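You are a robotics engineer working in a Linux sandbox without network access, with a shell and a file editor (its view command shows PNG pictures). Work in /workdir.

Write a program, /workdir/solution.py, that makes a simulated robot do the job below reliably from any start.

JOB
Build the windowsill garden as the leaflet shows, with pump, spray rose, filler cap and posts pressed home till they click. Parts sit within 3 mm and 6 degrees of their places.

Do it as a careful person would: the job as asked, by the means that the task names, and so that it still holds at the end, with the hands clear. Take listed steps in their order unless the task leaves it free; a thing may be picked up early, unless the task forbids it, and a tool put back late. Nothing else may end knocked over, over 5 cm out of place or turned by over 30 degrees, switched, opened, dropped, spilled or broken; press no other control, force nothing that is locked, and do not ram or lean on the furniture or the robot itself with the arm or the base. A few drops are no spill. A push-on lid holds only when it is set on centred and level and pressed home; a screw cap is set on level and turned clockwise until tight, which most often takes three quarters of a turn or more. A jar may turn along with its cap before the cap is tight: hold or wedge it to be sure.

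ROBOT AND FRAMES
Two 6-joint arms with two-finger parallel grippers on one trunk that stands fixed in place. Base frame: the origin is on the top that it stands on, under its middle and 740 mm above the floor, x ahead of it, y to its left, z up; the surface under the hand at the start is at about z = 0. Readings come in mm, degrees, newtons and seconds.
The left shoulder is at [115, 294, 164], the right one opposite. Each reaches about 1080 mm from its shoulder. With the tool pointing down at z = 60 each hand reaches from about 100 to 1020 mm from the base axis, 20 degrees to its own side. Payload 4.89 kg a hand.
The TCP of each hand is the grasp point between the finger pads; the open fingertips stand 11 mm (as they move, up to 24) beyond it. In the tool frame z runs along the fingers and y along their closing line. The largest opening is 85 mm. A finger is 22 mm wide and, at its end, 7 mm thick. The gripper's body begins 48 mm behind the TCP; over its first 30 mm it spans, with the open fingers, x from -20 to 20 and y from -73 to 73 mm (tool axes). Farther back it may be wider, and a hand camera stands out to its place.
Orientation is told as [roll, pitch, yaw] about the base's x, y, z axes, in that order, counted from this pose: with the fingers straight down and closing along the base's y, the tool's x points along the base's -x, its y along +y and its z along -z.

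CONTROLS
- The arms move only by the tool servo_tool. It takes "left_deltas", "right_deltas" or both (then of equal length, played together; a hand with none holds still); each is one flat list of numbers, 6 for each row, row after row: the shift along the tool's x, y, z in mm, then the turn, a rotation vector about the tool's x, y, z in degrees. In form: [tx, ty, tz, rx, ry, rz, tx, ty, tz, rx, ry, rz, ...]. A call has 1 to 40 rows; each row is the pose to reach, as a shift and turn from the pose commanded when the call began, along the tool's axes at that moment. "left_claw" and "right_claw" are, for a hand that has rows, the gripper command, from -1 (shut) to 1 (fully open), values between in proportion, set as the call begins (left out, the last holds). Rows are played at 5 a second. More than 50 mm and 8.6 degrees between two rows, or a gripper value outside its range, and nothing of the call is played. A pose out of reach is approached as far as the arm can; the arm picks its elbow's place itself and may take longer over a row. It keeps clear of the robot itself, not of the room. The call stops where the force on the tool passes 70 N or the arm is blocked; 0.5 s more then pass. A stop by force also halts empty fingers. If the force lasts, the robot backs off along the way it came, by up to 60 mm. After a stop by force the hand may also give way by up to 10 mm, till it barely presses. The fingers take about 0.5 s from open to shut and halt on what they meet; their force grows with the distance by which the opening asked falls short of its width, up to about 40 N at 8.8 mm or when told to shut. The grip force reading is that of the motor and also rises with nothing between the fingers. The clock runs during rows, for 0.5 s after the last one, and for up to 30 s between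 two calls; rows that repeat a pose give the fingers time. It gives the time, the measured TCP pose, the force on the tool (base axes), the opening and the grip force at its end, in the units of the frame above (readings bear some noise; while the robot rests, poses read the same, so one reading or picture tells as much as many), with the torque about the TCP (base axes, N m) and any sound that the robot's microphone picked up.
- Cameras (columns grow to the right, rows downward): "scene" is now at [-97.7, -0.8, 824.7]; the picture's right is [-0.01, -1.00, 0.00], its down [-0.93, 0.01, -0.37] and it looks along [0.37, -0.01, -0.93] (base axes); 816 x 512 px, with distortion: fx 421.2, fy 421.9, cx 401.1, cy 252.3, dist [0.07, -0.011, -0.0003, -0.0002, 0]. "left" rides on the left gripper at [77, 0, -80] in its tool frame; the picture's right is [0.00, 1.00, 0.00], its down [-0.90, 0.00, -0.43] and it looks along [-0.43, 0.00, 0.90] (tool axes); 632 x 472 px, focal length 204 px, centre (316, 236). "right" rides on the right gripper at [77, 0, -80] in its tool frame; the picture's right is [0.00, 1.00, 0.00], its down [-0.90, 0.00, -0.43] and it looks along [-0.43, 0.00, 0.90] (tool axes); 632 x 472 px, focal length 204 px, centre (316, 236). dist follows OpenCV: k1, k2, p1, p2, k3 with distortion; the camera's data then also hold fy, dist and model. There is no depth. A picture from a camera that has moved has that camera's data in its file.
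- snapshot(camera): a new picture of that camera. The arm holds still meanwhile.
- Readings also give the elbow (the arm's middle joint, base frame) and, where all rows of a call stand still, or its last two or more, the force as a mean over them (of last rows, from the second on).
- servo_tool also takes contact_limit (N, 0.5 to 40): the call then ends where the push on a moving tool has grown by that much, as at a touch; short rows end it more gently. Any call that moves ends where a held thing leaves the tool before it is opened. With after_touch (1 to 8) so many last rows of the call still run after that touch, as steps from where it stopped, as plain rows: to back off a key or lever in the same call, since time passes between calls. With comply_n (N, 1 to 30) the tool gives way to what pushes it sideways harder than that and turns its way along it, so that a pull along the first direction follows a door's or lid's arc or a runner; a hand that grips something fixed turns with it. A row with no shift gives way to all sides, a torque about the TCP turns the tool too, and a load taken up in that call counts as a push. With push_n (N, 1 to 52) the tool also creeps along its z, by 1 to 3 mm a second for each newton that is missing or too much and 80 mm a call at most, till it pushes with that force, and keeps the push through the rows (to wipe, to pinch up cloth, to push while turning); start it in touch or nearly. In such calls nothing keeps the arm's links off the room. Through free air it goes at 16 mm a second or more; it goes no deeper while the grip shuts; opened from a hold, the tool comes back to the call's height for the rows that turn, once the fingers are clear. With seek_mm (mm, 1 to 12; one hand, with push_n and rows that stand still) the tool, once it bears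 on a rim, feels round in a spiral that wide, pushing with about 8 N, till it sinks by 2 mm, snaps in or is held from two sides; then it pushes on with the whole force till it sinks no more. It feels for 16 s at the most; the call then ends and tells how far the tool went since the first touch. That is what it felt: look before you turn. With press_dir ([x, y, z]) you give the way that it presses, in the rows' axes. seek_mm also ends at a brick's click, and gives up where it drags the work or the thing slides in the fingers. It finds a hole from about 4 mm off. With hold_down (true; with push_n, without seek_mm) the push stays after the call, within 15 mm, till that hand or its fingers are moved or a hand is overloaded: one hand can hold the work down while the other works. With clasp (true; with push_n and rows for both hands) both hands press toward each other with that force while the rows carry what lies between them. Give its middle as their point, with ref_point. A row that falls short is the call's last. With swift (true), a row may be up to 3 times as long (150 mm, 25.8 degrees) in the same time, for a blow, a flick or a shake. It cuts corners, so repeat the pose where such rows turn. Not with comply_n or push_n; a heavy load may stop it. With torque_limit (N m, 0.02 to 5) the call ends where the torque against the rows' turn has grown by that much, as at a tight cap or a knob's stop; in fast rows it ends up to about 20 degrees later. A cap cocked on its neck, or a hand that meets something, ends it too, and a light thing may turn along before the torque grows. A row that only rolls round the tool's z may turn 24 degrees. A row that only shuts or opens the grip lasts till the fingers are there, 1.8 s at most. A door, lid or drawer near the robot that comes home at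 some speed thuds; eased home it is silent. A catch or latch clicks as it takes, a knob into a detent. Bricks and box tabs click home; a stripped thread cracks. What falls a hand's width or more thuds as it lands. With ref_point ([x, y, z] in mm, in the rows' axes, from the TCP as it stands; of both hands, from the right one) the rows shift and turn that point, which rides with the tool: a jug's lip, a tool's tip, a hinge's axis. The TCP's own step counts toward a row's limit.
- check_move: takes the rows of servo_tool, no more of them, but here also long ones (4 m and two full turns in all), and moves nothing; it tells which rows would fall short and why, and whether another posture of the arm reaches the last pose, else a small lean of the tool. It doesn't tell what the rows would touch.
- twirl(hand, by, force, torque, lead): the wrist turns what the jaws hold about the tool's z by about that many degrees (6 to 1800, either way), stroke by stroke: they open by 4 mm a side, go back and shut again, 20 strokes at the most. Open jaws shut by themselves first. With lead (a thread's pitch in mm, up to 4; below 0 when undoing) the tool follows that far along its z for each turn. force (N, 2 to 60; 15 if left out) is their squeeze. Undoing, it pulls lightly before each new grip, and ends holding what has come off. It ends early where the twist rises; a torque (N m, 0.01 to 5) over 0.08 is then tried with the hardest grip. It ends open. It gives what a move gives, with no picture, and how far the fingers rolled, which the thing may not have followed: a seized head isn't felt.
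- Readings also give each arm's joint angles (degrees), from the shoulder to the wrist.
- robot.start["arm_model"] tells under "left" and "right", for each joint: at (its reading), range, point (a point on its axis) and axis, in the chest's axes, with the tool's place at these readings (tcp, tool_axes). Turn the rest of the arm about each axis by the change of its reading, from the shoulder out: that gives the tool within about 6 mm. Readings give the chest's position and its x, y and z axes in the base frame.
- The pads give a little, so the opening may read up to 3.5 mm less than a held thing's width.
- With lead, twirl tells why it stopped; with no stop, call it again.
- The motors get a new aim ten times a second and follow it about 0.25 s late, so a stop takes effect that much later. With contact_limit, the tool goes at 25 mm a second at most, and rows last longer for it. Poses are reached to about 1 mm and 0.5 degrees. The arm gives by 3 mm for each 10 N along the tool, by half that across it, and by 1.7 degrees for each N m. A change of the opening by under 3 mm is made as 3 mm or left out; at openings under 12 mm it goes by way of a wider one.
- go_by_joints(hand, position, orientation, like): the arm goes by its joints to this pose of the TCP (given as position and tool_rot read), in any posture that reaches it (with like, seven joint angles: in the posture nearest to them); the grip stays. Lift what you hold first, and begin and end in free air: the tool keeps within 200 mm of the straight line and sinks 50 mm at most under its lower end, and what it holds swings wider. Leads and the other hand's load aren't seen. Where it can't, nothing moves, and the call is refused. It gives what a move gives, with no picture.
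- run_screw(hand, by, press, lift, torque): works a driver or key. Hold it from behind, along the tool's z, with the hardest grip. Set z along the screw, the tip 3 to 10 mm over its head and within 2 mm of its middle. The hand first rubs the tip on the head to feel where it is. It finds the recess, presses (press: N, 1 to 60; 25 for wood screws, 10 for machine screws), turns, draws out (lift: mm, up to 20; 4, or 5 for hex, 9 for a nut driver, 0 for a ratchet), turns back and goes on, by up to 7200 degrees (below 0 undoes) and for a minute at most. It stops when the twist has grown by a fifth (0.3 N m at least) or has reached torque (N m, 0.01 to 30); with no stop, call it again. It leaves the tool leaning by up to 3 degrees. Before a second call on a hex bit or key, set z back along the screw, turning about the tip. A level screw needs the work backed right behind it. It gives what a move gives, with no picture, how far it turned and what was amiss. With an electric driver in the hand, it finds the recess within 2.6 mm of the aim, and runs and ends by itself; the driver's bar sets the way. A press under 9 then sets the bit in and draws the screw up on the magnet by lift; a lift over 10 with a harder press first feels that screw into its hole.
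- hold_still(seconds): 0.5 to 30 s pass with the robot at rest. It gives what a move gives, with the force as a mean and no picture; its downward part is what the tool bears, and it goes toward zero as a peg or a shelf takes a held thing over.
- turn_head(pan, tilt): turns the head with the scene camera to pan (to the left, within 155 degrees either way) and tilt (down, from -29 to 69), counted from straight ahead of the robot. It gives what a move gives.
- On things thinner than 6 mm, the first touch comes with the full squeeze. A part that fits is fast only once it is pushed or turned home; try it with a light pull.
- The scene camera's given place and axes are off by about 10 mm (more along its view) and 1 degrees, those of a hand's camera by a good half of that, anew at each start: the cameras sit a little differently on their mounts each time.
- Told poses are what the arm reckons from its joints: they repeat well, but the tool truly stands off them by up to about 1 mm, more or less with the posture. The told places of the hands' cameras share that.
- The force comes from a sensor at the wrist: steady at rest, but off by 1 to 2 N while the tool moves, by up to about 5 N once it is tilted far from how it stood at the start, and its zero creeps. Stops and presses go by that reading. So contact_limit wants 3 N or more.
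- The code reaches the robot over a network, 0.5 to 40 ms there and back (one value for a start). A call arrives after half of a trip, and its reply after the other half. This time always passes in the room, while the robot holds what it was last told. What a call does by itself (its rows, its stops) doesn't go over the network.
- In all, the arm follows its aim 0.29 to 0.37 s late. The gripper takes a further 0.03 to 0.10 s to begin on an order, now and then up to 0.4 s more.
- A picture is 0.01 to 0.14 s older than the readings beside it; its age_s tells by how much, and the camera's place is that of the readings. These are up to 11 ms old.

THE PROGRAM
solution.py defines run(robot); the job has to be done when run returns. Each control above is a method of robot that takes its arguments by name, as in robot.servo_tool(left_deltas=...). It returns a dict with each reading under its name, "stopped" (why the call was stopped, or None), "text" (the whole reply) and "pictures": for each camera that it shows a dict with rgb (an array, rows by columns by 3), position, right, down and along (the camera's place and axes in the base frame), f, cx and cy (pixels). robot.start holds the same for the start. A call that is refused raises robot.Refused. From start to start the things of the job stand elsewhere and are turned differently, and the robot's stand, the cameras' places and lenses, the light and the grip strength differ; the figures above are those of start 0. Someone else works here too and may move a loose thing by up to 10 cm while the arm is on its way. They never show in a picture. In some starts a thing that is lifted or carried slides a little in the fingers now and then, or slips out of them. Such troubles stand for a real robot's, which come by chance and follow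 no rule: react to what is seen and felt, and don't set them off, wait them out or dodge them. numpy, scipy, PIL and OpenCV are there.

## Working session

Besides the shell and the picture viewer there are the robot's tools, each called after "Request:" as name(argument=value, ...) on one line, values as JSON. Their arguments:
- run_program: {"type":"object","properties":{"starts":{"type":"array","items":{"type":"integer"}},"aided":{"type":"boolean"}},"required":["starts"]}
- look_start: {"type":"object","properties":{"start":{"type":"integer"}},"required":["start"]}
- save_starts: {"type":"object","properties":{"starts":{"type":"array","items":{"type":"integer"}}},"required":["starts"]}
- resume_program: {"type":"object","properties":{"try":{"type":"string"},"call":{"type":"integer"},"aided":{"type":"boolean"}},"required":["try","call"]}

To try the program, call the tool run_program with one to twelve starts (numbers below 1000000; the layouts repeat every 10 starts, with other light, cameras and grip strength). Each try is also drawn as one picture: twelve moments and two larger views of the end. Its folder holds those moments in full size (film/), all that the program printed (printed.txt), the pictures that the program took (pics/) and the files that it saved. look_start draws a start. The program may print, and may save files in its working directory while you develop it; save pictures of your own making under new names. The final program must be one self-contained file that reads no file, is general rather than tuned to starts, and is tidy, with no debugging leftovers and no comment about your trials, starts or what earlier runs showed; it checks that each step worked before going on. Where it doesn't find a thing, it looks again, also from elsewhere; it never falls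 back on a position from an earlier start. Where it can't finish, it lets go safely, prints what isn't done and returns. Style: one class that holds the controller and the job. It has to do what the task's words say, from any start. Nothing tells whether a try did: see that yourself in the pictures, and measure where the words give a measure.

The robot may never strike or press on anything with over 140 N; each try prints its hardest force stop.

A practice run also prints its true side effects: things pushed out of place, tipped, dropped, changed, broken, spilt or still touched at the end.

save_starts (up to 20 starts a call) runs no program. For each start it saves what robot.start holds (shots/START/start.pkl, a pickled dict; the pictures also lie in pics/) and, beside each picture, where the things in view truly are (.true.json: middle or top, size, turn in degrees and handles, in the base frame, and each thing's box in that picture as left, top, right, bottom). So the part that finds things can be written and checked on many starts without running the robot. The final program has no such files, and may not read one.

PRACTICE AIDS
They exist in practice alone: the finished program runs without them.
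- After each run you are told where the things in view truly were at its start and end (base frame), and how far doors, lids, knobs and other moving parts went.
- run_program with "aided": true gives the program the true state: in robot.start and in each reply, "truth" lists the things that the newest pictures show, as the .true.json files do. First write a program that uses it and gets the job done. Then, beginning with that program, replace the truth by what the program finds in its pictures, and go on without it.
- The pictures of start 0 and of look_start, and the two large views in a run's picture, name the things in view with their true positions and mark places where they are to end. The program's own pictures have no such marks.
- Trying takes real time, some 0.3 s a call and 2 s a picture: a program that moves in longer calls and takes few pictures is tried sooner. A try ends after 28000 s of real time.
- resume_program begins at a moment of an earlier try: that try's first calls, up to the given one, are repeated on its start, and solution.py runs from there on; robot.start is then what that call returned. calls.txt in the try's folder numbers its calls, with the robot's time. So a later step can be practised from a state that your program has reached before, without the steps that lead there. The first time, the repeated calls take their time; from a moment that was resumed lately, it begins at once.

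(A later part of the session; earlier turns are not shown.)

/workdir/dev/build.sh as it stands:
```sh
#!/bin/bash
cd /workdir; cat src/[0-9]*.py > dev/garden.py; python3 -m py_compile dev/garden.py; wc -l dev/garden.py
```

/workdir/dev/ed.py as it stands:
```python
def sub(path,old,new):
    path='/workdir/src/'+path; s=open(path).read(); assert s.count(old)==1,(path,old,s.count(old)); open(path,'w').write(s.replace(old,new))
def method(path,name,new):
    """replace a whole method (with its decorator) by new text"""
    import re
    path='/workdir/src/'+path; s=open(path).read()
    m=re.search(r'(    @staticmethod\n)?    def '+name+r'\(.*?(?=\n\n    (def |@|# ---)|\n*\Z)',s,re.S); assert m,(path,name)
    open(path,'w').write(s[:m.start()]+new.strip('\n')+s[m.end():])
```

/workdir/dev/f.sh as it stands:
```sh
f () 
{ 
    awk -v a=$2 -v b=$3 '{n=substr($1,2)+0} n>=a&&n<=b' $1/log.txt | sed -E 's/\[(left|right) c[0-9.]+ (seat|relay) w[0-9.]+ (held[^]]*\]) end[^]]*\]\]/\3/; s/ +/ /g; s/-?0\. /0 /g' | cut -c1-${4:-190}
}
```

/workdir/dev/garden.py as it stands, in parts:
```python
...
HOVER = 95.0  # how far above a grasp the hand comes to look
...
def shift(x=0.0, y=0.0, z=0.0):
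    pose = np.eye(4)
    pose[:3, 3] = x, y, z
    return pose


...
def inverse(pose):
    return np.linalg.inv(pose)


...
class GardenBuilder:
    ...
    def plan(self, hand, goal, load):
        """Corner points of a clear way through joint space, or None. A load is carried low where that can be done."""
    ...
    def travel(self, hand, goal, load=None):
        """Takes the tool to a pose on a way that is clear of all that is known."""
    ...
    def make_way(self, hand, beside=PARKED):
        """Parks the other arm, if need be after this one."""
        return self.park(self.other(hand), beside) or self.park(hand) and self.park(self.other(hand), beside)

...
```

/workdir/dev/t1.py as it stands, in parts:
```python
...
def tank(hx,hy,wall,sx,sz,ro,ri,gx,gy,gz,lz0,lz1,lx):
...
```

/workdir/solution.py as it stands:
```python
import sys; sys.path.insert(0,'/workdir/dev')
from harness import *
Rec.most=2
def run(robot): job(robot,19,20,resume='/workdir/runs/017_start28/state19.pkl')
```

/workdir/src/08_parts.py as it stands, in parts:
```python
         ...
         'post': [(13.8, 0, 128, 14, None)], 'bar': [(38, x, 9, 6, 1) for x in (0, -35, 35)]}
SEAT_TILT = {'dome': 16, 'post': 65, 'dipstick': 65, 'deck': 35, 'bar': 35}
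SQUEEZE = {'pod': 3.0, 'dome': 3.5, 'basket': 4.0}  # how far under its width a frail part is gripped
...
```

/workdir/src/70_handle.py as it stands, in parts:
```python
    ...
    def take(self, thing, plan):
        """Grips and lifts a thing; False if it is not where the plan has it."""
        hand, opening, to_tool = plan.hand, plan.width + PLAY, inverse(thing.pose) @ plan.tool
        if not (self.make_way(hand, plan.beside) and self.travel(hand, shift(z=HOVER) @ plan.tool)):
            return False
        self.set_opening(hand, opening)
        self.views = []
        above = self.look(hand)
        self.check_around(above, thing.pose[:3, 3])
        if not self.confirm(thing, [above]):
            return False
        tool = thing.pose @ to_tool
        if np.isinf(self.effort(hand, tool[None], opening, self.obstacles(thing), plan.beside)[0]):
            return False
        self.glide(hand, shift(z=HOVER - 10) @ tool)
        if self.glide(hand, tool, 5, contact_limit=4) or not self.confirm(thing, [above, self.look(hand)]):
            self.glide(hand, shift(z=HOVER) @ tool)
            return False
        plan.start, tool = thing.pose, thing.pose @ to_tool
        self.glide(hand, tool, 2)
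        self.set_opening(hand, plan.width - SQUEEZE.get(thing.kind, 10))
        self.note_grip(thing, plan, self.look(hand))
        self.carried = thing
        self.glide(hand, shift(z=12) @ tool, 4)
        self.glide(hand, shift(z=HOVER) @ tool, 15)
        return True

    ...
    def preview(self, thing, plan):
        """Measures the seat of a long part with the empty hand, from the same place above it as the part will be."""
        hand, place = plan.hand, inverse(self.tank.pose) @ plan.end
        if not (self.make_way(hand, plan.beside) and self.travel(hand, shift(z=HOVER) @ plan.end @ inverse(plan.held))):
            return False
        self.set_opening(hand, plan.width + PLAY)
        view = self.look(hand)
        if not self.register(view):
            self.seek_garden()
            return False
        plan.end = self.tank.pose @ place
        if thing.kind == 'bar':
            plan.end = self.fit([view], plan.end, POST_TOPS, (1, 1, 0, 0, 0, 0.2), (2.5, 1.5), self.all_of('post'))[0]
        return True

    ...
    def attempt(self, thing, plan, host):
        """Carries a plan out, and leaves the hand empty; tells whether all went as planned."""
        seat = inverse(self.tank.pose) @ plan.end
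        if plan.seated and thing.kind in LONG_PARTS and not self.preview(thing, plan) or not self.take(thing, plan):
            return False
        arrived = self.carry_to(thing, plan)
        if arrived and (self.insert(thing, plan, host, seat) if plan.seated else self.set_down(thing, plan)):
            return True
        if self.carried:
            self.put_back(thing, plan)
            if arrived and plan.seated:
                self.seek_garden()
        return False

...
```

Request:
resume_program(try="017_start28", call=961, aided=true)

```text
start 28: the program ran to its end; ended at 1806 s after 66 calls; force stops 0; side effects: none; picture: runs/019_start28/film.png
truly, at the start (base frame, mm): planting deck middle [335.0, -359.0, 16.0], turned 44.0 degrees; slotted basket middle [482.0, 30.0, 23.0], turned 104.0 degrees; cress pod middle [836.0, 87.0, 32.0], turned 58.0 degrees; growing dome middle [233.0, 164.0, 22.0], turned -88.0 degrees; slotted basket middle [711.0, 162.0, 23.0], turned -177.0 degrees; cress pod middle [749.0, -78.0, 32.0], turned 175.0 degrees; slotted basket middle [401.0, 151.0, 23.0], turned -120.0 degrees; cress pod middle [728.0, -4.0, 32.0], turned -31.0 degrees; growing dome middle [-201.0, -29.0, 22.0], turned 133.0 degrees; slotted basket middle [782.0, 214.0, 23.0], turned -1.0 degrees; cress pod middle [576.0, 43.0, 32.0], turned -171.0 degrees; growing dome middle [76.0, 76.0, 22.0], turned -95.0 degrees; dipstick middle [348.0, 65.0, 35.0], turned 2.0 degrees; lamp bar middle [-93.0, -121.0, 8.0], turned -84.0 degrees; small pump middle [685.0, -92.0, 16.0], turned -27.0 degrees; spray rose middle [668.0, 53.0, 13.0], turned -151.0 degrees
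truly, at the end (base frame, mm): planting deck middle [320.0, -99.0, 77.0], turned -174.0 degrees; slotted basket middle [225.0, -142.0, 62.0], turned 117.0 degrees; cress pod middle [225.0, -143.0, 74.0], turned 4.0 degrees; growing dome middle [414.0, -57.0, 95.0], turned -97.0 degrees; slotted basket middle [219.0, -76.0, 62.0], turned 141.0 degrees; cress pod middle [220.0, -75.0, 74.0], turned -150.0 degrees; growing dome middle [225.0, -143.0, 95.0], turned 61.0 degrees; slotted basket middle [421.0, -123.0, 62.0], turned -141.0 degrees; cress pod middle [421.0, -123.0, 74.0], turned -99.0 degrees; growing dome middle [220.0, -75.0, 95.0], turned 81.0 degrees; slotted basket middle [414.0, -57.0, 62.0], turned -71.0 degrees; cress pod middle [415.0, -57.0, 74.0], turned -166.0 degrees; growing dome middle [421.0, -123.0, 95.0], turned -59.0 degrees; dipstick middle [315.0, -56.0, 53.0], turned -22.0 degrees; lamp bar middle [319.0, -100.0, 180.0], turned -174.0 degrees; filler cap middle [324.0, -143.0, 83.0], turned -18.0 degrees
sim 1806s real 222s cpu 13s mem 266MB calls 66 pics 14
```

```bash
cd /workdir; cut -c1-200 runs/019_start28/log.txt; cp /tmp/solution_stub.py solution.py; cat solution.py
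```

```text
[0 t1691] STEP 19 bar tank (0, 0, 172)
[2 t1696]       play r 3 52.0 {} err [-0.05  1.05 -0.23] F [-1.11 -0.04  0.  ] gap 52.5 0.1  
[4 t1697]         fit deck (v0) moved [-0.23  0.01  0.13] [ 0.    0.   -0.22] sup 0.81
[4 t1697]       register v0 -> True
[4 t1697]       fit (v0) moved [ 1.27 -0.52  0.  ] [ 0.    0.   -0.07] sup 0.76
[4 t1697]     preview <bar [-96.5 -96.    0. ]> [right c10.1 seat w38 held[  -2.9    0.   -27.7  -23.5    0.  -178.5] end[ 321. -100.  172.]] -> True
[5 t1702]       play r 22 None {} err [-0.64  1.61  1.14] F [0.69 0.23 0.78] gap 52.5 0.1  
[6 t1703]       play r 3 52.0 {} err [-0.54  1.71  1.34] F [0.83 0.19 0.81] gap 52.5 0.0  
[8 t1704]         fit bar (v1) moved [0.81 0.08 0.  ] [ 0.    0.   -0.02] sup 0.92
[8 t1704]         fit bar (v1) moved [ 0.  0. -0.] [0.   0.   0.01] sup 0.92
[8 t1704]       confirm <bar [ -93.3 -119.8    0. ]> (v1) -> True
[10 t1710]       play r 19 None {'contact_limit': 4} err [ 0.14 -0.89  0.04] F [-0.01  0.72 -0.05] gap 52.5 0.0  
[12 t1711]         fit bar (v1 v2) moved [-0.09  1.05 -0.  ] [0. 0. 0.] sup 0.92
[12 t1711]         fit bar (v1 v2) moved [-0.2   1.99  0.  ] [0. 0. 0.] sup 0.92
[12 t1711]       confirm <bar [ -93.4 -118.7    0. ]> (v1 v2) -> True
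[14 t1714]       play r 3 28 {} err [-0.47  0.36  0.14] F [ 0.09 -1.29  0.17] gap 38.1 44.6  
[16 t1714]         fit bar (v3) moved [-0.49 -0.02  0.  ] [-0.   0.  -0.2] sup 0.9
[16 t1714]       note_grip <bar [ -93.7 -118.8    0. ]> [right c10.1 seat w38 held[ -3.4  -0.  -27.5  23.5   0.  178.3] end[ 321. -100.  172.]] v3 -> None
[18 t1718]     take <bar [ -93.7 -118.8    0. ]> [right c10.1 seat w38 held[ -3.4  -0.  -27.5  23.5   0.  178.3] end[ 321. -100.  172.]] -> RAISED
[18 t1718]       lose <bar [ -92.2 -123.6    0. ]> -> None
[20 t1721]       play r 3 85.0 {} err [-0.21 -0.05 -0.37] F [ 0.14  0.46 -1.41] gap 84.9 0.1  
[20 t1721]     recover right -> None
[23 t1725]       look_at [ -92.2 -123.6   16. ] 300 -> v4
[26 t1740]       look_at [ -92.2 -123.6   16. ] 300 -> v5
[26 t1740]       find_large bar -> <bar [ -88.9 -122.3    0. ]>
[26 t1740]     seek bar -> None
[28 t1749]       play r 3 52.0 {} err [ 0.73 -0.3  -0.12] F [-0.08  0.45  0.25] gap 51.6 0.0  
[30 t1750]         fit deck (v6) moved [-0.26  0.05  0.2 ] [0.   0.   0.18] sup 0.88
[30 t1750]       register v6 -> True
[30 t1750]       fit (v6) moved [-0.63 -0.75  0.  ] [0.   0.   0.02] sup 0.71
[30 t1750]     preview <bar [ -88.9 -122.3    0. ]> [right c8.0 seat w38 held[   0.     0.   -25.9   -0.    -0.  -180. ] end[ 319. -100.  172.]] -> True
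[31 t1756]       play r 25 None {} err [-0.78  1.83 -0.19] F [ 0.14 -0.03  0.27] gap 51.6 0.0  
[32 t1757]       play r 3 52.0 {} err [-0.78  1.83 -0.09] F [-0.09  0.26  0.26] gap 51.6 0.0  
[34 t1758]         fit bar (v7) moved [ 0.08  0.07 -0.  ] [0.   0.   0.03] sup 0.91
[34 t1758]         fit bar (v7) moved [ 0.16 -0.98 -0.  ] [ 0.  0. -0.] sup 0.91
[34 t1758]       confirm <bar [ -88.8 -122.3    0. ]> (v7) -> True
[36 t1764]       play r 19 None {'contact_limit': 4} err [ 0.34 -0.25 -0.19] F [ 0.19 -0.07  0.44] gap 51.6 0.1  
[38 t1764]         fit bar (v7 v8) moved [-0.06 -0.01  0.  ] [0.   0.   0.01] sup 0.91
[38 t1764]         fit bar (v7 v8) moved [ 0.16 -0.99  0.  ] [0. 0. 0.] sup 0.91
[38 t1764]       confirm <bar [ -88.9 -122.3    0. ]> (v7 v8) -> True
[40 t1767]       play r 3 28 {} err [ 0.4  -0.34 -0.19] F [ 0.16 -0.52  0.54] gap 38.1 47.6  
[42 t1768]         fit bar (v9) moved [0.   0.07 0.  ] [ 0.    0.   -0.03] sup 0.87
[42 t1768]       note_grip <bar [ -88.5 -122.6   -0.2]> [right c8.0 seat w38 held[  0.    0.1 -25.9   0.    0.  180. ] end[ 319. -100.  172.]] v9 -> None
[44 t1772]     take <bar [ -88.5 -122.6   -0.2]> [right c8.0 seat w38 held[  0.    0.1 -25.9   0.    0.  180. ] end[ 319. -100.  172.]] -> True
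[45 t1781]     carry_to <bar [ -88.5 -122.6   -0.2]> [right c8.0 seat w38 held[  0.    0.1 -25.9   0.    0.  180. ] end[ 319. -100.  172.]] -> True
[47 t1782]       check_grip v10 [0.87 0.87]
[48 t1784]       play r 5 None {'contact_limit': 5} err [ 0.21  0.36 -0.6 ] F [ 0.33 -1.13 -0.31] gap 38.1 47.8  
[50 t1784]       check_grip v11 [0.8 0.8]
[51 t1786]       play r 5 None {'contact_limit': 5} err [0.31 0.36 0.5 ] F [0.19 0.59 0.33] gap 38.1 47.4  
[53 t1787]       check_grip v12 [0.68 0.68]
[56 t1792]       catches right [ 318.89  -99.76  210.1     9.19 -179.77   -0.  ] -> False
[58 t1796]         play r 11 None {'contact_limit': 4} err [-0.19 -0.54  4.1 ] F [1.06 0.21 1.17] gap 38.1 47.4 ): the force on the tool changed by as much as 
[59 t1797]         play r 3 None {} err [0.36 0.13 2.55] F [-0.04  0.31  6.57] gap 38.1 48.1  
[59 t1797]       lower right [ 318.89  -99.76  198.1     9.19 -179.77   -0.  ] 16 -> 0.10
[61 t1799]       play r 3 46.0 {} err [0.26 0.13 0.5 ] F [0.48 0.28 1.18] gap 45.9 0.1  
[65 t1803]           fit deck (v13) moved [-0.02 -0.28 -0.36] [0.   0.   0.01] sup 0.87
[65 t1803]         register v13 -> True
[65 t1803]         fit bar (v13) moved [ 0.25 -0.19  0.86] [ 0.  0. -0.] sup 0.82
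[65 t1803]       verify right <bar [ 319.1 -100.2  172.5]> 0.10 -> True
[65 t1803]     insert <bar [ 319.1 -100.2  172.5]> [right c8.0 seat w38 held[  0.    0.1 -25.9   0.    0.  180. ] end[ 319. -100.  172.]] <tank [319.5 -99.2  -0.4]> [  0.   0. 172.   0.   0.   0.] -> 
[65 t1803]   install bar tank (0 0 172) -> True
[65 t1803] TRUTH lamp bar [  0.57   0.72 180.36] [172.0, 188.0] tilt 0 yaw 0.19
import sys; sys.path.insert(0,'/workdir/dev')
from harness import *
def run(robot): job(robot)
```

```bash
cd /workdir/dev; export OMP_NUM_THREADS=1; python3 - <<'E'
from ed import *
sub('08_parts.py',"'deck': 35, 'bar': 35}","'deck': 35}")
sub('70_handle.py',"self.travel(hand, shift(z=HOVER) @ plan.tool)):","self.travel(hand, shift(z=plan.hover) @ plan.tool)):")
sub('70_handle.py',"""        hand, place = plan.hand, inverse(self.tank.pose) @ plan.end
        if not (self.make_way(hand, plan.beside) and self.travel(hand, shift(z=HOVER) @ plan.end @ inverse(plan.held))):
""","""        hand, place, tool = plan.hand, inverse(self.tank.pose) @ plan.end, plan.end @ inverse(plan.held)
        if not (self.make_way(hand, plan.beside) and self.travel(hand, shift(z=plan.hover) @ tool)):
""")
sub('70_handle.py',"""        seat = inverse(self.tank.pose) @ plan.end
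        if plan.seated""","""        seat = inverse(self.tank.pose) @ plan.end
        # From higher up the camera sees both ends of the bar.
        plan.hover = HOVER + 45 * (plan.seated and thing.kind == 'bar')
        if plan.seated""")
E
./build.sh; cat t10.py; (python3 t10.py 0 4 6 > /tmp/a.txt & python3 t10.py 8 1 9 > /tmp/b.txt; wait); cat /tmp/a.txt /tmp/b.txt | cut -c1-900
```

```text
1741 dev/garden.py
from meas import *
import harness,time
def world(s):
    d=pickle.load(open(f'world{s}.pkl','rb')); g=GardenBuilder(NS(start=d['state'])); harness.restore(g,d); return g
if __name__=='__main__':
  for s in map(int,sys.argv[1:]):
    g=world(s); out=[]; t0=time.time()
    for kind,host,P in STEPS:
        seat=g.tank.pose@shift(*P)
        for k in range(4):
            L=sorted([t for t in g.all_of(kind) if t.seat is None],key=lambda t:norm(t.pose[:2,3]-[60,0])); c=None
            for t in L:
                c=g.choose(t,seat,0)
                if c: break
                out.append(f'NONE-{kind}{t.pose[:2,3].round()}')
            if not c: L[0].pose=seat; L[0].seat=seat; break
            tl=np.degrees(np.arccos(-c.tool[2,2]))
            out.append(f"{kind[:3]}{'' if c.seated else '>'}{c.hand[0].upper()}{c.cost:.0f}"+(f't{tl:.0f}' if tl>1 else '')+('' if c.beside[0]==PARKED[0] else f'p{c.beside[0]:.0f}'))
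            t.pose=c.end
            if c.seated: t.seat=seat; break
    print(s,*out,f'{time.time()-t0:.0f}s',flush=True)
0 pum>L22t30 pumL4 rosR3 decR3 capL5 dipR6 basL8 basL6 basL5 basL5 podR8p25 podR5 podR5 podR5 domR5 domL6 domR3 domR7p25 posR3 posR2 barR6 9s
4 pum>L24t42 pumR3 ros>R13t15 rosR3 decR3 capL5 dipL7 basL7 basR5 basL6 basL6 podR8p25 podL5 podL6 podL5 domR4 domR6p25 domR4 domL12t15p-75 posR2 posR2 bar>L24t15p-75 barL3 11s
6 pum>L43t42 pum>L33t62 pumL10 rosL4 decR3 capL5 dipL7 basR8p25 basR5 basR5 basL5 podR5 podL5 podL5 podL5 domL7 domR12t15 domR4 domR9t15 posR3 posR3 barR8 13s
8 pum>R29 pum>R20t30 pumR3 rosR3 decL4 capL4 dipR5 basR5 basR5 basR5 basL6 podR4 podR5 podR5 podL6 domR4 domL4 domR10 dom>R19t30 domR3 posR3 posR3 barR10 16s
1 pum>R28 pum>R19t30 pumR3 rosR3 decR3 capR4 dipR5 basR5 basR5 basR5 bas>R14t15 basR5 podR5 pod>L19t42 podR5 pod>R16t30 podR5 pod>R19t42 podR5 domR3 domR3 domL4 domR3 posR2 posR2 bar>L16p25 barL3 20s
9 pum>R31t15 pum>L20t30 pumR3 rosR3 decR3 capR4 dipR5 basR5 basL5 basL5 bas>L18t30 basR5 podR4 pod>R17t30 podR4 pod>L14t15 podL5 pod>L21t52 podL5 domR4 domR3 dom>R17t30 domR2 domR3 posR2 posR2 barR3 17s
```

Request:
run_program(starts=[31,34,38,39], aided=true)

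```text
start 31: the program ran to its end; ended at 1501 s after 946 calls; force stops 0; side effects: none; picture: runs/020_start31/film.png
truly, at the start (base frame, mm): planting deck middle [471.0, -465.0, 16.0], turned 96.0 degrees; slotted basket middle [772.0, 80.0, 23.0], turned -33.0 degrees; cress pod middle [1015.0, 18.0, 32.0], turned -66.0 degrees; growing dome middle [405.0, 54.0, 22.0], turned 66.0 degrees; slotted basket middle [851.0, -140.0, 23.0], turned 179.0 degrees; cress pod middle [1082.0, -122.0, 32.0], turned 118.0 degrees; growing dome middle [550.0, -2.0, 22.0], turned -162.0 degrees; slotted basket middle [754.0, -69.0, 23.0], turned -52.0 degrees; cress pod middle [866.0, -223.0, 32.0], turned -68.0 degrees; growing dome middle [290.0, -388.0, 22.0], turned -118.0 degrees; slotted basket middle [928.0, -64.0, 23.0], turned 126.0 degrees; cress pod middle [1010.0, -111.0, 32.0], turned 18.0 degrees; growing dome middle [263.0, -72.0, 22.0], turned -9.0 degrees; dipstick middle [154.0, -44.0, 35.0], turned -80.0 degrees; lamp bar middle [133.0, -241.0, 8.0], turned -5.0 degrees; small pump middle [787.0, -225.0, 16.0], turned -38.0 degrees
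truly, at the end (base frame, mm): planting deck middle [515.0, -182.0, 77.0], turned 174.0 degrees; slotted basket middle [609.0, -225.0, 62.0], turned -39.0 degrees; cress pod middle [422.0, -138.0, 74.0], turned -87.0 degrees; growing dome middle [609.0, -225.0, 95.0], turned 74.0 degrees; slotted basket middle [422.0, -138.0, 62.0], turned 127.0 degrees; cress pod middle [416.0, -203.0, 74.0], turned 66.0 degrees; growing dome middle [617.0, -159.0, 95.0], turned -152.0 degrees; slotted basket middle [616.0, -160.0, 62.0], turned -58.0 degrees; cress pod middle [616.0, -160.0, 74.0], turned -59.0 degrees; growing dome middle [415.0, -203.0, 95.0], turned -110.0 degrees; slotted basket middle [415.0, -203.0, 62.0], turned 148.0 degrees; cress pod middle [610.0, -224.0, 74.0], turned 12.0 degrees; growing dome middle [421.0, -138.0, 95.0], turned 1.0 degrees; dipstick middle [521.0, -138.0, 53.0], turned -71.0 degrees; lamp bar middle [515.0, -183.0, 180.0], turned 174.0 degrees; filler cap middle [510.0, -226.0, 83.0], turned 11.0 degrees
survey True sim 221s real 399s cpu 107s mem 447MB calls 80 pics 24 []
sim 1501s real 2643s cpu 157s mem 447MB calls 946 pics 193

start 34: the program ran to its end; ended at 1487 s after 875 calls; force stops 0; side effects: none; picture: runs/020_start34/film.png
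truly, at the start (base frame, mm): planting deck middle [406.0, -96.0, 16.0], turned -121.0 degrees; slotted basket middle [271.0, 243.0, 23.0], turned 84.0 degrees; cress pod middle [424.0, 397.0, 32.0], turned 178.0 degrees; growing dome middle [211.0, -190.0, 22.0], turned -147.0 degrees; slotted basket middle [445.0, 606.0, 23.0], turned -77.0 degrees; cress pod middle [559.0, 432.0, 32.0], turned 21.0 degrees; growing dome middle [-46.0, -319.0, 22.0], turned 163.0 degrees; slotted basket middle [379.0, 341.0, 23.0], turned 37.0 degrees; cress pod middle [234.0, 328.0, 32.0], turned 95.0 degrees; growing dome middle [160.0, 210.0, 22.0], turned 126.0 degrees; slotted basket middle [660.0, 501.0, 23.0], turned -52.0 degrees; cress pod middle [345.0, 465.0, 32.0], turned -3.0 degrees; growing dome middle [105.0, 111.0, 22.0], turned -61.0 degrees; dipstick middle [16.0, 94.0, 35.0], turned -147.0 degrees; lamp bar middle [93.0, -299.0, 8.0], turned 140.0 degrees; small pump middle [626.0, 356.0, 16.0], turned 96.0 degrees
truly, at the end (base frame, mm): planting deck middle [307.0, 90.0, 77.0], turned -132.0 degrees; slotted basket middle [266.0, -5.0, 62.0], turned 86.0 degrees; cress pod middle [398.0, 140.0, 74.0], turned 135.0 degrees; growing dome middle [396.0, 140.0, 95.0], turned 111.0 degrees; slotted basket middle [348.0, 185.0, 62.0], turned -134.0 degrees; cress pod middle [349.0, 186.0, 74.0], turned -5.0 degrees; growing dome middle [266.0, -6.0, 95.0], turned -149.0 degrees; slotted basket middle [217.0, 39.0, 62.0], turned 25.0 degrees; cress pod middle [266.0, -4.0, 74.0], turned 53.0 degrees; growing dome middle [217.0, 39.0, 95.0], turned 99.0 degrees; slotted basket middle [397.0, 140.0, 62.0], turned -80.0 degrees; cress pod middle [217.0,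 39.0, 74.0], turned -75.0 degrees; growing dome middle [348.0, 186.0, 95.0], turned 2.0 degrees; dipstick middle [274.0, 119.0, 53.0], turned -100.0 degrees; lamp bar middle [307.0, 91.0, 180.0], turned 48.0 degrees; filler cap middle [340.0, 60.0, 83.0], turned 17.0 degrees
survey True sim 250s real 443s cpu 99s mem 465MB calls 88 pics 25 []
sim 1487s real 2676s cpu 148s mem 465MB calls 875 pics 183

start 38: the program ran to its end; ended at 1541 s after 958 calls; force stops 0; side effects: none; picture: runs/020_start38/film.png
truly, at the start (base frame, mm): planting deck middle [335.0, -359.0, 16.0], turned 44.0 degrees; slotted basket middle [482.0, 30.0, 23.0], turned 104.0 degrees; cress pod middle [836.0, 87.0, 32.0], turned 58.0 degrees; growing dome middle [233.0, 164.0, 22.0], turned -88.0 degrees; slotted basket middle [711.0, 162.0, 23.0], turned -177.0 degrees; cress pod middle [749.0, -78.0, 32.0], turned 175.0 degrees; slotted basket middle [401.0, 151.0, 23.0], turned -120.0 degrees; cress pod middle [728.0, -4.0, 32.0], turned -31.0 degrees; growing dome middle [-201.0, -29.0, 22.0], turned 133.0 degrees; slotted basket middle [782.0, 214.0, 23.0], turned -1.0 degrees; cress pod middle [576.0, 43.0, 32.0], turned -171.0 degrees; growing dome middle [76.0, 76.0, 22.0], turned -95.0 degrees; dipstick middle [348.0, 65.0, 35.0], turned 2.0 degrees; lamp bar middle [-93.0, -121.0, 8.0], turned -84.0 degrees; small pump middle [685.0, -92.0, 16.0], turned -27.0 degrees; spray rose middle [668.0, 53.0, 13.0], turned -151.0 degrees
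truly, at the end (base frame, mm): planting deck middle [319.0, -100.0, 77.0], turned -175.0 degrees; slotted basket middle [218.0, -75.0, 62.0], turned -10.0 degrees; cress pod middle [224.0, -140.0, 74.0], turned 2.0 degrees; growing dome middle [414.0, -58.0, 95.0], turned -97.0 degrees; slotted basket middle [413.0, -57.0, 62.0], turned 158.0 degrees; cress pod middle [219.0, -75.0, 74.0], turned -150.0 degrees; growing dome middle [225.0, -140.0, 95.0], turned -47.0 degrees; slotted basket middle [420.0, -123.0, 62.0], turned -144.0 degrees; cress pod middle [421.0, -123.0, 74.0], turned -100.0 degrees; growing dome middle [217.0, -74.0, 95.0], turned 63.0 degrees; slotted basket middle [225.0, -141.0, 62.0], turned -2.0 degrees; cress pod middle [413.0, -57.0, 74.0], turned -166.0 degrees; growing dome middle [421.0, -124.0, 95.0], turned -60.0 degrees; dipstick middle [315.0, -56.0, 53.0], turned -23.0 degrees; lamp bar middle [319.0, -100.0, 180.0], turned -174.0 degrees; filler cap middle [323.0, -143.0, 83.0], turned -21.0 degrees
survey True sim 248s real 442s cpu 99s mem 471MB calls 90 pics 26 []
sim 1541s real 2827s cpu 157s mem 472MB calls 958 pics 195

start 39: the program ran to its end; ended at 677 s after 350 calls; force stops 0; side effects: none; picture: runs/020_start39/film.png
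truly, at the start (base frame, mm): planting deck middle [414.0, -327.0, 16.0], turned -139.0 degrees; slotted basket middle [1028.0, 185.0, 23.0], turned -52.0 degrees; cress pod middle [964.0, 120.0, 32.0], turned 14.0 degrees; slotted basket middle [812.0, 281.0, 23.0], turned -178.0 degrees; cress pod middle [1055.0, -2.0, 32.0], turned -90.0 degrees; growing dome middle [296.0, 3.0, 22.0], turned 169.0 degrees; slotted basket middle [661.0, 212.0, 23.0], turned 105.0 degrees; cress pod middle [963.0, -107.0, 32.0], turned 0.0 degrees; growing dome middle [55.0, -99.0, 22.0], turned 108.0 degrees; slotted basket middle [787.0, 106.0, 23.0], turned -19.0 degrees; cress pod middle [688.0, 113.0, 32.0], turned 174.0 degrees; growing dome middle [378.0, 101.0, 22.0], turned 119.0 degrees; dipstick middle [557.0, 63.0, 35.0], turned 61.0 degrees; lamp bar middle [156.0, -92.0, 8.0], turned -82.0 degrees; small pump middle [834.0, -109.0, 16.0], turned 24.0 degrees; spray rose middle [798.0, -11.0, 13.0], turned -21.0 degrees
truly, at the end (base frame, mm): planting deck middle [414.0, -327.0, 16.0], turned -139.0 degrees; slotted basket middle [1028.0, 185.0, 23.0], turned -52.0 degrees; cress pod middle [964.0, 120.0, 32.0], turned 14.0 degrees; growing dome middle [76.0, -287.0, 22.0], turned 145.0 degrees; slotted basket middle [812.0, 281.0, 23.0], turned -178.0 degrees; cress pod middle [1055.0, -2.0, 32.0], turned -90.0 degrees; growing dome middle [296.0, 3.0, 22.0], turned 169.0 degrees; slotted basket middle [661.0, 212.0, 23.0], turned 105.0 degrees; cress pod middle [963.0, -107.0, 32.0], turned 0.0 degrees; growing dome middle [55.0, -99.0, 22.0], turned 108.0 degrees; slotted basket middle [787.0, 106.0, 23.0], turned -19.0 degrees; cress pod middle [688.0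, 113.0, 32.0], turned 174.0 degrees; growing dome middle [378.0, 101.0, 22.0], turned 119.0 degrees; dipstick middle [557.0, 63.0, 35.0], turned 61.0 degrees; lamp bar middle [156.0, -92.0, 8.0], turned -82.0 degrees; small pump middle [452.0, 276.0, 20.0], turned -60.0 degrees
survey True sim 246s real 431s cpu 92s mem 470MB calls 91 pics 26 []
CRASH RuntimeError('too many attempts')
```

```bash
cd /workdir; cat dev/brief.py; python3 dev/brief.py 020_start31 020_start34 020_start38 020_start39 | cut -c1-260
```

```text
import re,sys,glob
for r in sys.argv[1:]:
    p=r if '/' in r else sorted(glob.glob(f'/workdir/runs/{r}*'))[0]; out=[]; print('==',p.split('/')[-1])
    cur='survey'; F=sup=lastw=''
    for l in open(p+'/log.txt'):
        m=re.match(r'\[(\d+) t(\d+)\] +(\S+) ?(.*)',l)
        if not m: continue
        n,t,w,rest=m.groups(); res=rest.split('-> ')[-1].strip()
        if w=='play' and ' F [' in rest: F=round(float(rest.split(' F [')[1].split(']')[0].split()[2]))
        if w=='fit' and rest.split()[0] in cur.split(':')[0] and 'sup' in rest: sup=(sup if lastw=='fit' and sup else '') or rest.split('sup ')[1].strip()[1:]
        lastw=w
        if w=='STEP': print(cur); cur=f'[{n} t{t}] '+' '.join(rest.split()[:2])+':'
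        elif w=='take': cur+=' take'+re.search(r'\[(left|right) c([\d.]+) (\w)',rest).expand(r'(\1 \2\3)').replace('left','L').replace('right','R')+('' if res=='True' else '='+res)
        elif w=='lower': cur+=' '+res[:4]
        elif w=='catches': cur+=' X'*(res=='True')
        elif w=='press': cur+=' press'+rest.split()[1]+'='+res[0]+f'({F})'
        elif w=='verify': cur+=f' ver{sup}'+'=F'*(res!='True')
        elif w=='play' and 'snap' in rest: cur+=' SNAP'
        elif w=='play' and re.search('thud|crack|reach|blocked|left the|force on the tool passed',rest): cur+=' !'+re.search('thud|crack|reach|blocked|left the|passed',rest).group()
        elif w in('lose','recover','hunt','seek','seek_garden','put_back','find_large','find_workplace','mend','slide'): cur+=f' {w}'+(re.search(r'\w+',rest).group().join('()') if w in('lose','hunt','find_large') else '')+('' if res=='None' else '='+res[:1])
        elif w=='look_at': cur+='.' if res!='None' else '?'
        elif w in('insert','carry_to','preview') and res!='True': cur+=f' {w}={res}'
        elif w=='TRUTH': c=[float(x) for x in re.findall(r'-?[\d.]+',rest.split('[',1)[1])]; cur+=f' | {c[0]:.0f},{c[1]:.0f} z{c[3]:.0f}'+(f' tilt{c[5]}' if c[5] else '')
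        elif w=='NOTE': cur+=' <'+rest.strip()+'>'
    print(cur)
== 020_start31
survey find_workplace=T find_large(holder)=<.......... find_large(bar)=<...... hunt(rose)
[80 t221] 0 pump: take(R 28.4r) 0.12 take(R 19.4r) -2.4 take(R 3.0s) 3.56 1.51 SNAP press28=T(23) | 0,0 z6
[168 t371] 1 rose: take(R 2.9s) 10.1 7.88 SNAP press28=T(12)
[210 t423] 2 deck: take(R 2.9s) X 0.47 ver.89 | -1,0 z61
[255 t483] 3 cap: take(R 4.3s) 7.10 0.78 SNAP press28=T(25)
[295 t536] 4 dipstick: take(R 5.3s) -0.5 ver.85 | -0,-45 z18
[327 t582] 5 basket: take(R 4.6s) 0.72 ver.81 | -97,-33 z39
[359 t624] 6 basket: take(R 5.0s) 0.84 ver.79 | -99,33 z39
[391 t668] 7 basket: take(R 5.1s) 0.30 ver.87 | 98,-33 z39
[423 t713] 8 basket: take(R 14.1r) 0.15 take(R 5.1s) 1.63 ver.87 | 98,33 z39
[479 t795] 9 pod: take(R 4.4s) 0.60 ver.9 | -97,-33 z42
[511 t841] 10 pod: take(R 16.1r) 0.57 take(R 4.3s) 0.88 ver.91 | -99,32 z42
[567 t926] 11 pod: take(L 18.8r) -0.1 take(L 4.4s) -1.0 ver.9 | 97,-32 z42
[624 t1017] 12 pod: take(R 20.4r) -0.2 take(R 5.2s) 0.05 ver.92 | 97,32 z42
[681 t1109] 13 dome: take(R 2.4s) 0.89 ver.71 | -99,-34 z73
[713 t1150] 14 dome: take(R 2.5s) -0.1 ver.73 | -98,33 z73
[745 t1192] 15 dome: take(R 2.9s) 0.10 ver.67 | 99,-34 z73
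[777 t1233] 16 dome: take(L 4.2s) -0.6 ver.73 | 98,32 z73
[810 t1284] 17 post: take(R 2.8s) 0.70 SNAP press28=T(19)
[845 t1338] 18 post: take(R 2.3s) 0.53 SNAP press28=T(19)
[878 t1383] 19 bar: take(L 16.4r) <slid [ 0.4 -0.3 -4.1] 5.5> -0.1 take(L 2.5s) -0.5 ver.88 | 0,2 z172
== 020_start34
survey find_workplace=T find_large(holder)=<.......... find_large(bar)=<....... hunt(rose)
[88 t250] 0 pump: take(L 26.6r) 1.13 take(L 3.5s) 0.40 SNAP press28=T(21) | 2,0 z6
[146 t352] 1 rose: take(L 13.5r) 0.35 take(L 3.2s) 1.71 SNAP press28=T(9)
[201 t432] 2 deck: take(L 3.1s) 0.16 ver.87 | -0,0 z61
[240 t485] 3 cap: take(L 4.1s) insert=RAISED lose(cap) recover??... hunt(cap) seek take(L 4.3s) -0.1 SNAP press28=T(23)
[305 t601] 4 dipstick: take(L 6.7s) -0.0 ver.86 | 0,-44 z18
[337 t646] 5 basket: take(L 5.1s) -0.0 ver.8 | -97,-32 z39
[369 t693] 6 basket: take(L 5.3s) -0.8 ver.81 | -98,33 z39
[401 t739] 7 basket: take(R 5.5s) 0.48 ver.87 | 98,-33 z39
[434 t791] 8 basket: take(L 6.5s) 0.45 ver.8 | 99,33 z39
[467 t841] 9 pod: take(L 4.5s) 1.17 ver.92 | -99,-33 z42
[499 t887] 10 pod: take(L 4.8s) 0.98 ver.92 | -98,34 z42
[531 t932] 11 pod: take(L 5.4s) 0.10 ver.92 | 98,-33 z42
[563 t978] 12 pod: take(R 8.5s) 2.10 ver.91 | 98,32 z42
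[596 t1035] 13 dome: take(L 3.9s) 10.5 11.1 -1.1 ver.79 | -99,-33 z73
[641 t1098] 14 dome: take(R 4.6s) 0.25 ver.77 | -97,32 z73
[674 t1148] 15 dome: take(R 6.2s) -0.1 ver.76 | 98,-33 z73
[707 t1198] 16 dome: take(L 12.2s) 0.18 ver.79 | 99,34 z73
[740 t1259] 17 post: take(R 2.8s) 0.86 SNAP press28=T(14)
[774 t1314] 18 post: take(R 2.3s) -0.1 SNAP press28=T(18)
[807 t1360] 19 bar: take(L 24.3r) !reach <slid [ 0.7  0.3 -7.6] 11.9> 0.99 take(L 3.3s) 0.79 ver.85 | -1,-0 z172
== 020_start38
survey find_workplace=T find_large(holder)=<.......... find_large(bar)=<........ hunt(rose)
[90 t248] 0 pump: take(R 29.1r) -0.2 take(R 20.0r) -2.5 take(R 3.2s) 1.14 SNAP press28=T(20) | 1,0 z6
[171 t392] 1 rose: take(R 3.0s) 7.85 SNAP press28=T(12)
[207 t439] 2 deck: take(L 3.5s) 0.37 ver.86 | -1,-0 z61
[247 t501] 3 cap: take(L 3.7s) 6.35 6.54 10.6 9.07 6.78 9.12 9.24 6.71 0.00 SNAP press28=T(21)
[329 t602] 4 dipstick: take(L 4.9s) 50.5 -0.1 ver.85 | -1,-42 z18
[367 t652] 5 basket: take(L 4.8s) insert=RAISED lose(basket) recover take(L 4.6s) -0.5 ver.62 | -99,-33 z39
[418 t730] 6 basket: take(L 4.8s) 0.28 ver.68 | -99,33 z39
[450 t775] 7 basket: take(L 5.1s) -0.5 ver.57 | 98,-34 z39
[482 t823] 8 basket: take(L 15.0r) 0.35 take(R 5.5s) 0.73 ver.87 | 99,33 z39
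[539 t913] 9 pod: take(R 4.0s) 1.09 ver.91 | -97,-34 z42
[571 t957] 10 pod: take(R 4.6s) 0.16 ver.92 | -98,32 z42
[603 t1001] 11 pod: take(R 4.4s) 0.98 ver.88 | 98,-34 z42
[635 t1046] 12 pod: take(L 5.8s) 0.05 ver.85 | 99,32 z42
[668 t1098] 13 dome: take(L 3.0s) 0.61 ver.82 | -99,-32 z73
[700 t1142] 14 dome: take(L 4.1s) 0.69 ver.81 | -100,34 z73
[732 t1188] 15 dome: take(R 10.8s) -0.3 ver.71 | 99,-35 z73
[765 t1245] 16 dome: !reach !reach take(R 18.6r)=False !reach !reach take(R 19.7r)=False !reach !reach take(R 19.9r)=False take(R 21.5r) -0.2 take(L 5.8s) -0.7 ver.83 | 97,32 z73
[849 t1376] 17 post: take(R 3.1s) 1.05 SNAP press28=T(17)
[883 t1429] 18 post: take(R 3.5s) -0.5 SNAP press28=T(25)
[917 t1476] 19 bar: take(R 7.3s) -0.0 ver.9 | 0,1 z172
== 020_start39
survey find_workplace=T find_large(holder)=<.......... find_large(bar)=<........ hunt(rose)
[91 t246] 0 pump: take(L 30.8r) -0.3 take(L 19.4r) -1.8 take(L 3.4s) carry_to=RAISED lose(pump) recover. hunt(pump) seek take(L 20.6r) 2.32 take(L 3.1s) 5.13 5.05 5.41 4.99 5.33 5.47 5.23 5.20 4.67 5.38 5.07 4.77 5.18 5.18 5.08 4.86 insert=False 0.57 put_back.
```

```bash
cd /workdir/runs; . ../dev/f.sh; f 020_start39 140 275 210 | grep -v "play . [0-9]* None {} err"
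```

```text
[140 t342] set_down <pump [452.2 275.8 -0.5]> held[ 16.3 0 -24.5 47.1 -46.3 -80.6] -> True
[142 t349] play l 3 46.0 {} err [0.32 0.07 0.07] F [ 0.84 0.11 -1.12] gap 46.0 0.1 
[144 t350] fit pump (v34) moved [ 0.77 -0.08 0 ] [0 0 0.26] sup 0.82
[144 t350] confirm <pump [453. 275.8 -0.5]> (v34) -> True
[146 t355] play l 19 None {'contact_limit': 4} err [0.05 0.05 0.17] F [-1.08 0.29 1.05] gap 46.0 0.1 
[148 t356] fit pump (v34 v35) moved [-0.03 -0.43 0 ] [ 0 0 -0.29] sup 0.77
[148 t356] confirm <pump [452.9 275.3 -0.5]> (v34 v35) -> True
[150 t359] play l 3 22 {} err [-0.02 -0.53 -0.33] F [0.89 0.35 0.13] gap 32.0 41.2 
[152 t360] fit pump (v36) moved [-0.27 0.07 0 ] [0 0 -0.1] sup 0.69
[152 t360] note_grip <pump [452.8 275.1 -0.9]> held[ -0.3 0.1 -33.5 0 0 -0.1] v36 -> None
[154 t364] take <pump [452.8 275.1 -0.9]> held[ -0.3 0.1 -33.5 0 0 -0.1] -> True
[155 t366] carry_to <pump [452.8 275.1 -0.9]> held[ -0.3 0.1 -33.5 0 0 -0.1] -> RAISED
[155 t366] lose <pump [554.4 70 0 ]> -> None
[157 t369] play l 3 85.0 {} err [-0.56 0.18 0.18] F [-0.58 -0.84 -1.03] gap 84.9 0.1 
[157 t369] recover left -> None
[157 t369] find_small arr(38737, 3) (pump) True -> ()
[160 t373] look_at [554.4 70 14. ] 230 -> v37
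[160 t373] find_small arr(38737, 3) (pump) True -> ()
[160 t373] hunt (pump) True -> None
[160 t373] seek pump -> None
[162 t388] play l 3 58.0 {} err [-0.34 0.6 -0.26] F [-0.07 -0.17 0.55] gap 58.0 0.1 
[164 t389] fit dipstick (v38) moved [-0.1 -0.97 0 ] [0 0 0.] sup 0.81
[164 t389] confirm <dipstick [557. 63.6 0 ]> (v38) -> True
[164 t389] fit cap (v38) moved [-0.03 -0.59 0 ] [0 0 0.] sup 0.87
[164 t389] confirm <cap [621.3 51.6 0 ]> (v38) -> True
[164 t389] fit pump (v38) moved [1.68 0.61 0 ] [0 0 -0.75] sup 0.63
[164 t389] confirm <pump [532.4 114.6 15.4]> (v38) -> True
[166 t395] play l 19 None {'contact_limit': 4} err [-0.33 -0.31 -0.06] F [0.61 0.08 0.36] gap 58.0 0.0 
[168 t396] fit pump (v38 v39) moved [-0.03 -0.04 0 ] [ 0 0 -0.01] sup 0.45
[168 t396] confirm <pump [532.4 114.5 15.4]> (v38 v39) -> True
[170 t399] play l 3 34 {} err [-0.2 -0.07 0.24] F [0.38 0.06 0.19] gap 43.9 41.2 
[172 t400] fit pump (v40) moved [1.24 0.15 0 ] [0 0 0.1] sup 0.33
[172 t400] note_grip <pump [531.6 113.3 15.8]> held[ 15.8 0.2 -24.2 46.8 -46.7 -80.9] v40 -> None
[174 t403] take <pump [531.6 113.3 15.8]> held[ 15.8 0.2 -24.2 46.8 -46.7 -80.9] -> True
[176 t412] carry_to <pump [531.6 113.3 15.8]> held[ 15.8 0.2 -24.2 46.8 -46.7 -80.9] -> True
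[178 t413] fit dipstick (v41) moved [0.58 1.3 0 ] [0 0 0.] sup 0.79
[178 t413] confirm <dipstick [557.5 64.9 0 ]> (v41) -> True
[178 t413] check_grip v41 [0.49 0.49]
[180 t421] play l 34 None {'contact_limit': 4} err [-0.05 -0.03 6.42] F [-0.34 -0.3 1.24] gap 43.9 41.2 : the force on the tool changed by as much as 
[181 t422] lower left [ 507.35 211.83 25.28 61.78 -107.12 35.78] 8 -> 2.32
[183 t425] play l 3 52.0 {} err [0.06 0.08 0.5 ] F [-0.5 -0.26 0.8 ] gap 52.9 0.1 
[185 t428] set_down <pump [500.9 200.5 -0.5]> held[ 15.8 0.2 -24.2 46.8 -46.7 -80.9] -> True
[187 t434] play l 3 46.0 {} err [ 0.25 -0.14 -0.03] F [-0.46 -1.38 0.32] gap 46.0 0.1 
[189 t435] fit pump (v42) moved [ 2.21 -1.24 0 ] [0 0 0.02] sup 0.45
[189 t435] confirm <pump [503.1 199.3 -0.5]> (v42) -> True
[191 t441] play l 19 None {'contact_limit': 4} err [-0.06 0.1 -0.03] F [-0.26 0.61 0.03] gap 46.0 0.1 
[193 t442] fit pump (v42 v43) moved [-1.07 -2.04 0 ] [ 0 0 -0.71] sup 0.34
[193 t442] confirm <pump [502. 197.3 -0.5]> (v42 v43) -> True
[195 t445] play l 3 22 {} err [-0.19 -0.46 -0.03] F [ 0.18 -0.16 0.25] gap 40.0 45.7 
[197 t446] fit pump (v44) moved [ 1.5 -0.13 0 ] [0 0 0.21] sup 0.24
[197 t446] note_grip <pump [503. 195.9 -0.5]> held[ 1.5 -0.1 -33.5 0 0 0.2] v44 -> None
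[199 t449] take <pump [503. 195.9 -0.5]> held[ 1.5 -0.1 -33.5 0 0 0.2] -> True
[200 t452] carry_to <pump [503. 195.9 -0.5]> held[ 1.5 -0.1 -33.5 0 0 0.2] -> True
[202 t454] check_grip v45 [0.39 0.39]
[202 t454] fit tank (v45) moved [ 0.82 -0.27 0.14] [0 0 0.06] sup 0.84
[202 t454] register v45 -> True
[202 t454] fit (v45) moved [0 0 0.] [0 0 0.] sup 0.0
[202 t454] find_seat v45 <tank [553.6 -77.2 0.1]> [ 0 0 6. 0 0 180.] -> [553.63 -77.19 6.14 0 0 6.56]
[203 t456] play l 11 None {'contact_limit': 5} err [-0.12 0.03 -0.17] F [ 0.11 -0.59 0.44] gap 40.0 45.9 
[205 t457] check_grip v46 [0.43 0.43]
[205 t457] fit tank (v46) moved [0.06 0.1 0.11] [ 0 0 -0.06] sup 0.82
[205 t457] register v46 -> True
[205 t457] fit (v46) moved [0 0 0.] [0 0 0.] sup 0.0
[205 t457] find_seat v46 <tank [553.6 -77.1 0.1]> [ 0 0 6. 0 0 180.] -> [553.62 -77.1 6.11 0 0 6.5 ]
[206 t459] play l 5 None {'contact_limit': 5} err [-0.01 -0.07 -0.64] F [-0.18 0.18 -0.2 ] gap 40.0 46.0 
[208 t460] check_grip v47 [0.31 0.31]
[208 t460] fit tank (v47) moved [-0.09 0.11 0.24] [0 0 0.06] sup 0.78
[208 t460] register v47 -> True
[210 t464] play l 15 None {'contact_limit': 4} err [0.5 0.41 9.23] F [ 0.74 -0.32 1.2 ] gap 40.0 46.1 : the force on the tool changed by as much as 
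[211 t465] lower left [ 552.1 -77.01 39.77 9.98 -179.72 0 ] 6 -> 5.13
[214 t468] check_grip v48 [0.45 0.45]
[214 t468] fit tank (v48) moved [ 0.05 -0.08 0.22] [ 0 0 -0.04] sup 0.74
[214 t468] register v48 -> True
[216 t471] play l 15 None {'contact_limit': 4} err [-0.1 0.28 9.15] F [-0.28 0.19 1.4 ] gap 40.0 45.9 : the force on the tool changed by as much as 
[217 t472] lower left [ 553.2 -76.98 39.75 9.92 -179.73 0 ] 6 -> 5.05
[220 t475] check_grip v49 [0.35 0.35]
[220 t475] fit tank (v49) moved [ 0 -0.08 0.15] [0 0 0.01] sup 0.74
[220 t475] register v49 -> True
[222 t478] play l 15 None {'contact_limit': 4} err [-0.02 0 9.51] F [0.48 0.23 1.16] gap 40.0 46.1 the force on the tool changed by as much as w 
[223 t480] lower left [ 551.02 -77.3 39.69 9.93 -179.73 0 ] 6 -> 5.41
[226 t482] check_grip v50 [0.42 0.42]
[226 t482] fit tank (v50) moved [ 0.04 -0.05 0.07] [ 0 0 -0.03] sup 0.76
[226 t482] register v50 -> True
[228 t486] play l 15 None {'contact_limit': 4} err [0.23 0.37 9.09] F [0.01 0.3 1.38] gap 40.0 46.1 the force on the tool changed by as much as w 
[229 t487] lower left [ 552.77 -78.07 39.61 9.88 -179.73 0 ] 6 -> 4.99
[232 t489] check_grip v51 [0.39 0.39]
[232 t489] fit tank (v51) moved [0.03 0.11 0.24] [ 0 0 -0.04] sup 0.76
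[232 t489] register v51 -> True
[234 t493] play l 15 None {'contact_limit': 4} err [-0.56 0.38 9.43] F [0 0.05 2.04] gap 40.0 45.9 the force on the tool changed by as much as w 
[235 t494] lower left [ 552.56 -76.18 39.77 9.82 -179.73 0 ] 6 -> 5.33
[238 t497] check_grip v52 [0.42 0.42]
[238 t497] fit tank (v52) moved [-0.07 -0.17 -0.1 ] [0 0 0.07] sup 0.75
[238 t497] register v52 -> True
[240 t500] play l 15 None {'contact_limit': 4} err [-0.28 -0.35 9.57] F [0.77 0.78 1.84] gap 40.0 46.1 the force on the tool changed by as much as w 
[241 t501] lower left [ 551.68 -78.25 39.43 9.93 -179.73 0 ] 6 -> 5.47
[244 t504] check_grip v53 [0.37 0.37]
[244 t504] fit tank (v53) moved [-0.07 0.28 0.13] [0 0 0.03] sup 0.71
[244 t504] register v53 -> True
[246 t507] play l 15 None {'contact_limit': 4} err [ 0.65 -0.13 9.33] F [-0.29 0.52 1.86] gap 40.0 45.8 the force on the tool changed by as much as w 
[247 t508] lower left [ 551.45 -76.17 39.67 9.98 -179.72 0 ] 6 -> 5.23
[250 t511] check_grip v54 [0.41 0.41]
[250 t511] fit tank (v54) moved [0.02 0.05 0.16] [ 0 0 -0.02] sup 0.76
[250 t511] register v54 -> True
[252 t515] play l 15 None {'contact_limit': 4} err [-0.03 -0.23 9.3 ] F [-0.08 -0.01 1.67] gap 40.0 45.3 the force on the tool changed by as much as w 
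[253 t516] lower left [ 553.83 -77.67 39.7 9.94 -179.73 0 ] 6 -> 5.20
[256 t518] check_grip v55 [0.41 0.41]
[256 t518] fit tank (v55) moved [ 0.1 -0.41 0.29] [ 0 0 -0.05] sup 0.74
[256 t518] register v55 -> True
[258 t522] play l 15 None {'contact_limit': 4} err [ 0.52 -0.41 8.67] F [0.65 0.17 1.38] gap 40.0 45.3 the force on the tool changed by as much as w 
[259 t523] lower left [ 553.68 -76.29 39.83 9.87 -179.73 0 ] 6 -> 4.67
[262 t526] check_grip v56 [0.39 0.39]
[262 t526] fit tank (v56) moved [-0.02 0.32 0.19] [ 0 0 -0.02] sup 0.75
[262 t526] register v56 -> True
[264 t529] play l 15 None {'contact_limit': 4} err [0.14 0.32 9.38] F [-0.46 0.25 2.59] gap 40.0 45.8 the force on the tool changed by as much as w 
[264 t529] lower left [ 550.56 -78.12 39.72 9.84 -179.73 0 ] 6 -> 5.38
[267 t531] check_grip v57 [0.41 0.41]
[267 t531] fit tank (v57) moved [-0.13 -0.06 0.2 ] [0 0 0.11] sup 0.75
[267 t531] register v57 -> True
[269 t535] play l 15 None {'contact_limit': 4} err [ 0.14 -0.42 9.17] F [-0.01 0.16 1.73] gap 40.0 45.7 : the force on the tool changed by as much as 
[270 t536] lower left [ 550.36 -76.38 39.73 10.01 -179.72 0 ] 6 -> 5.07
[273 t539] check_grip v58 [0.4 0.4]
[273 t539] fit tank (v58) moved [ 0.07 -0.16 0.4 ] [ 0 0 -0.04] sup 0.76
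[273 t539] register v58 -> True
[275 t542] play l 15 None {'contact_limit': 4} err [-0.41 0.01 8.97] F [0.2 0.53 1.24] gap 40.0 45.7 : the force on the tool changed by as much as 
```

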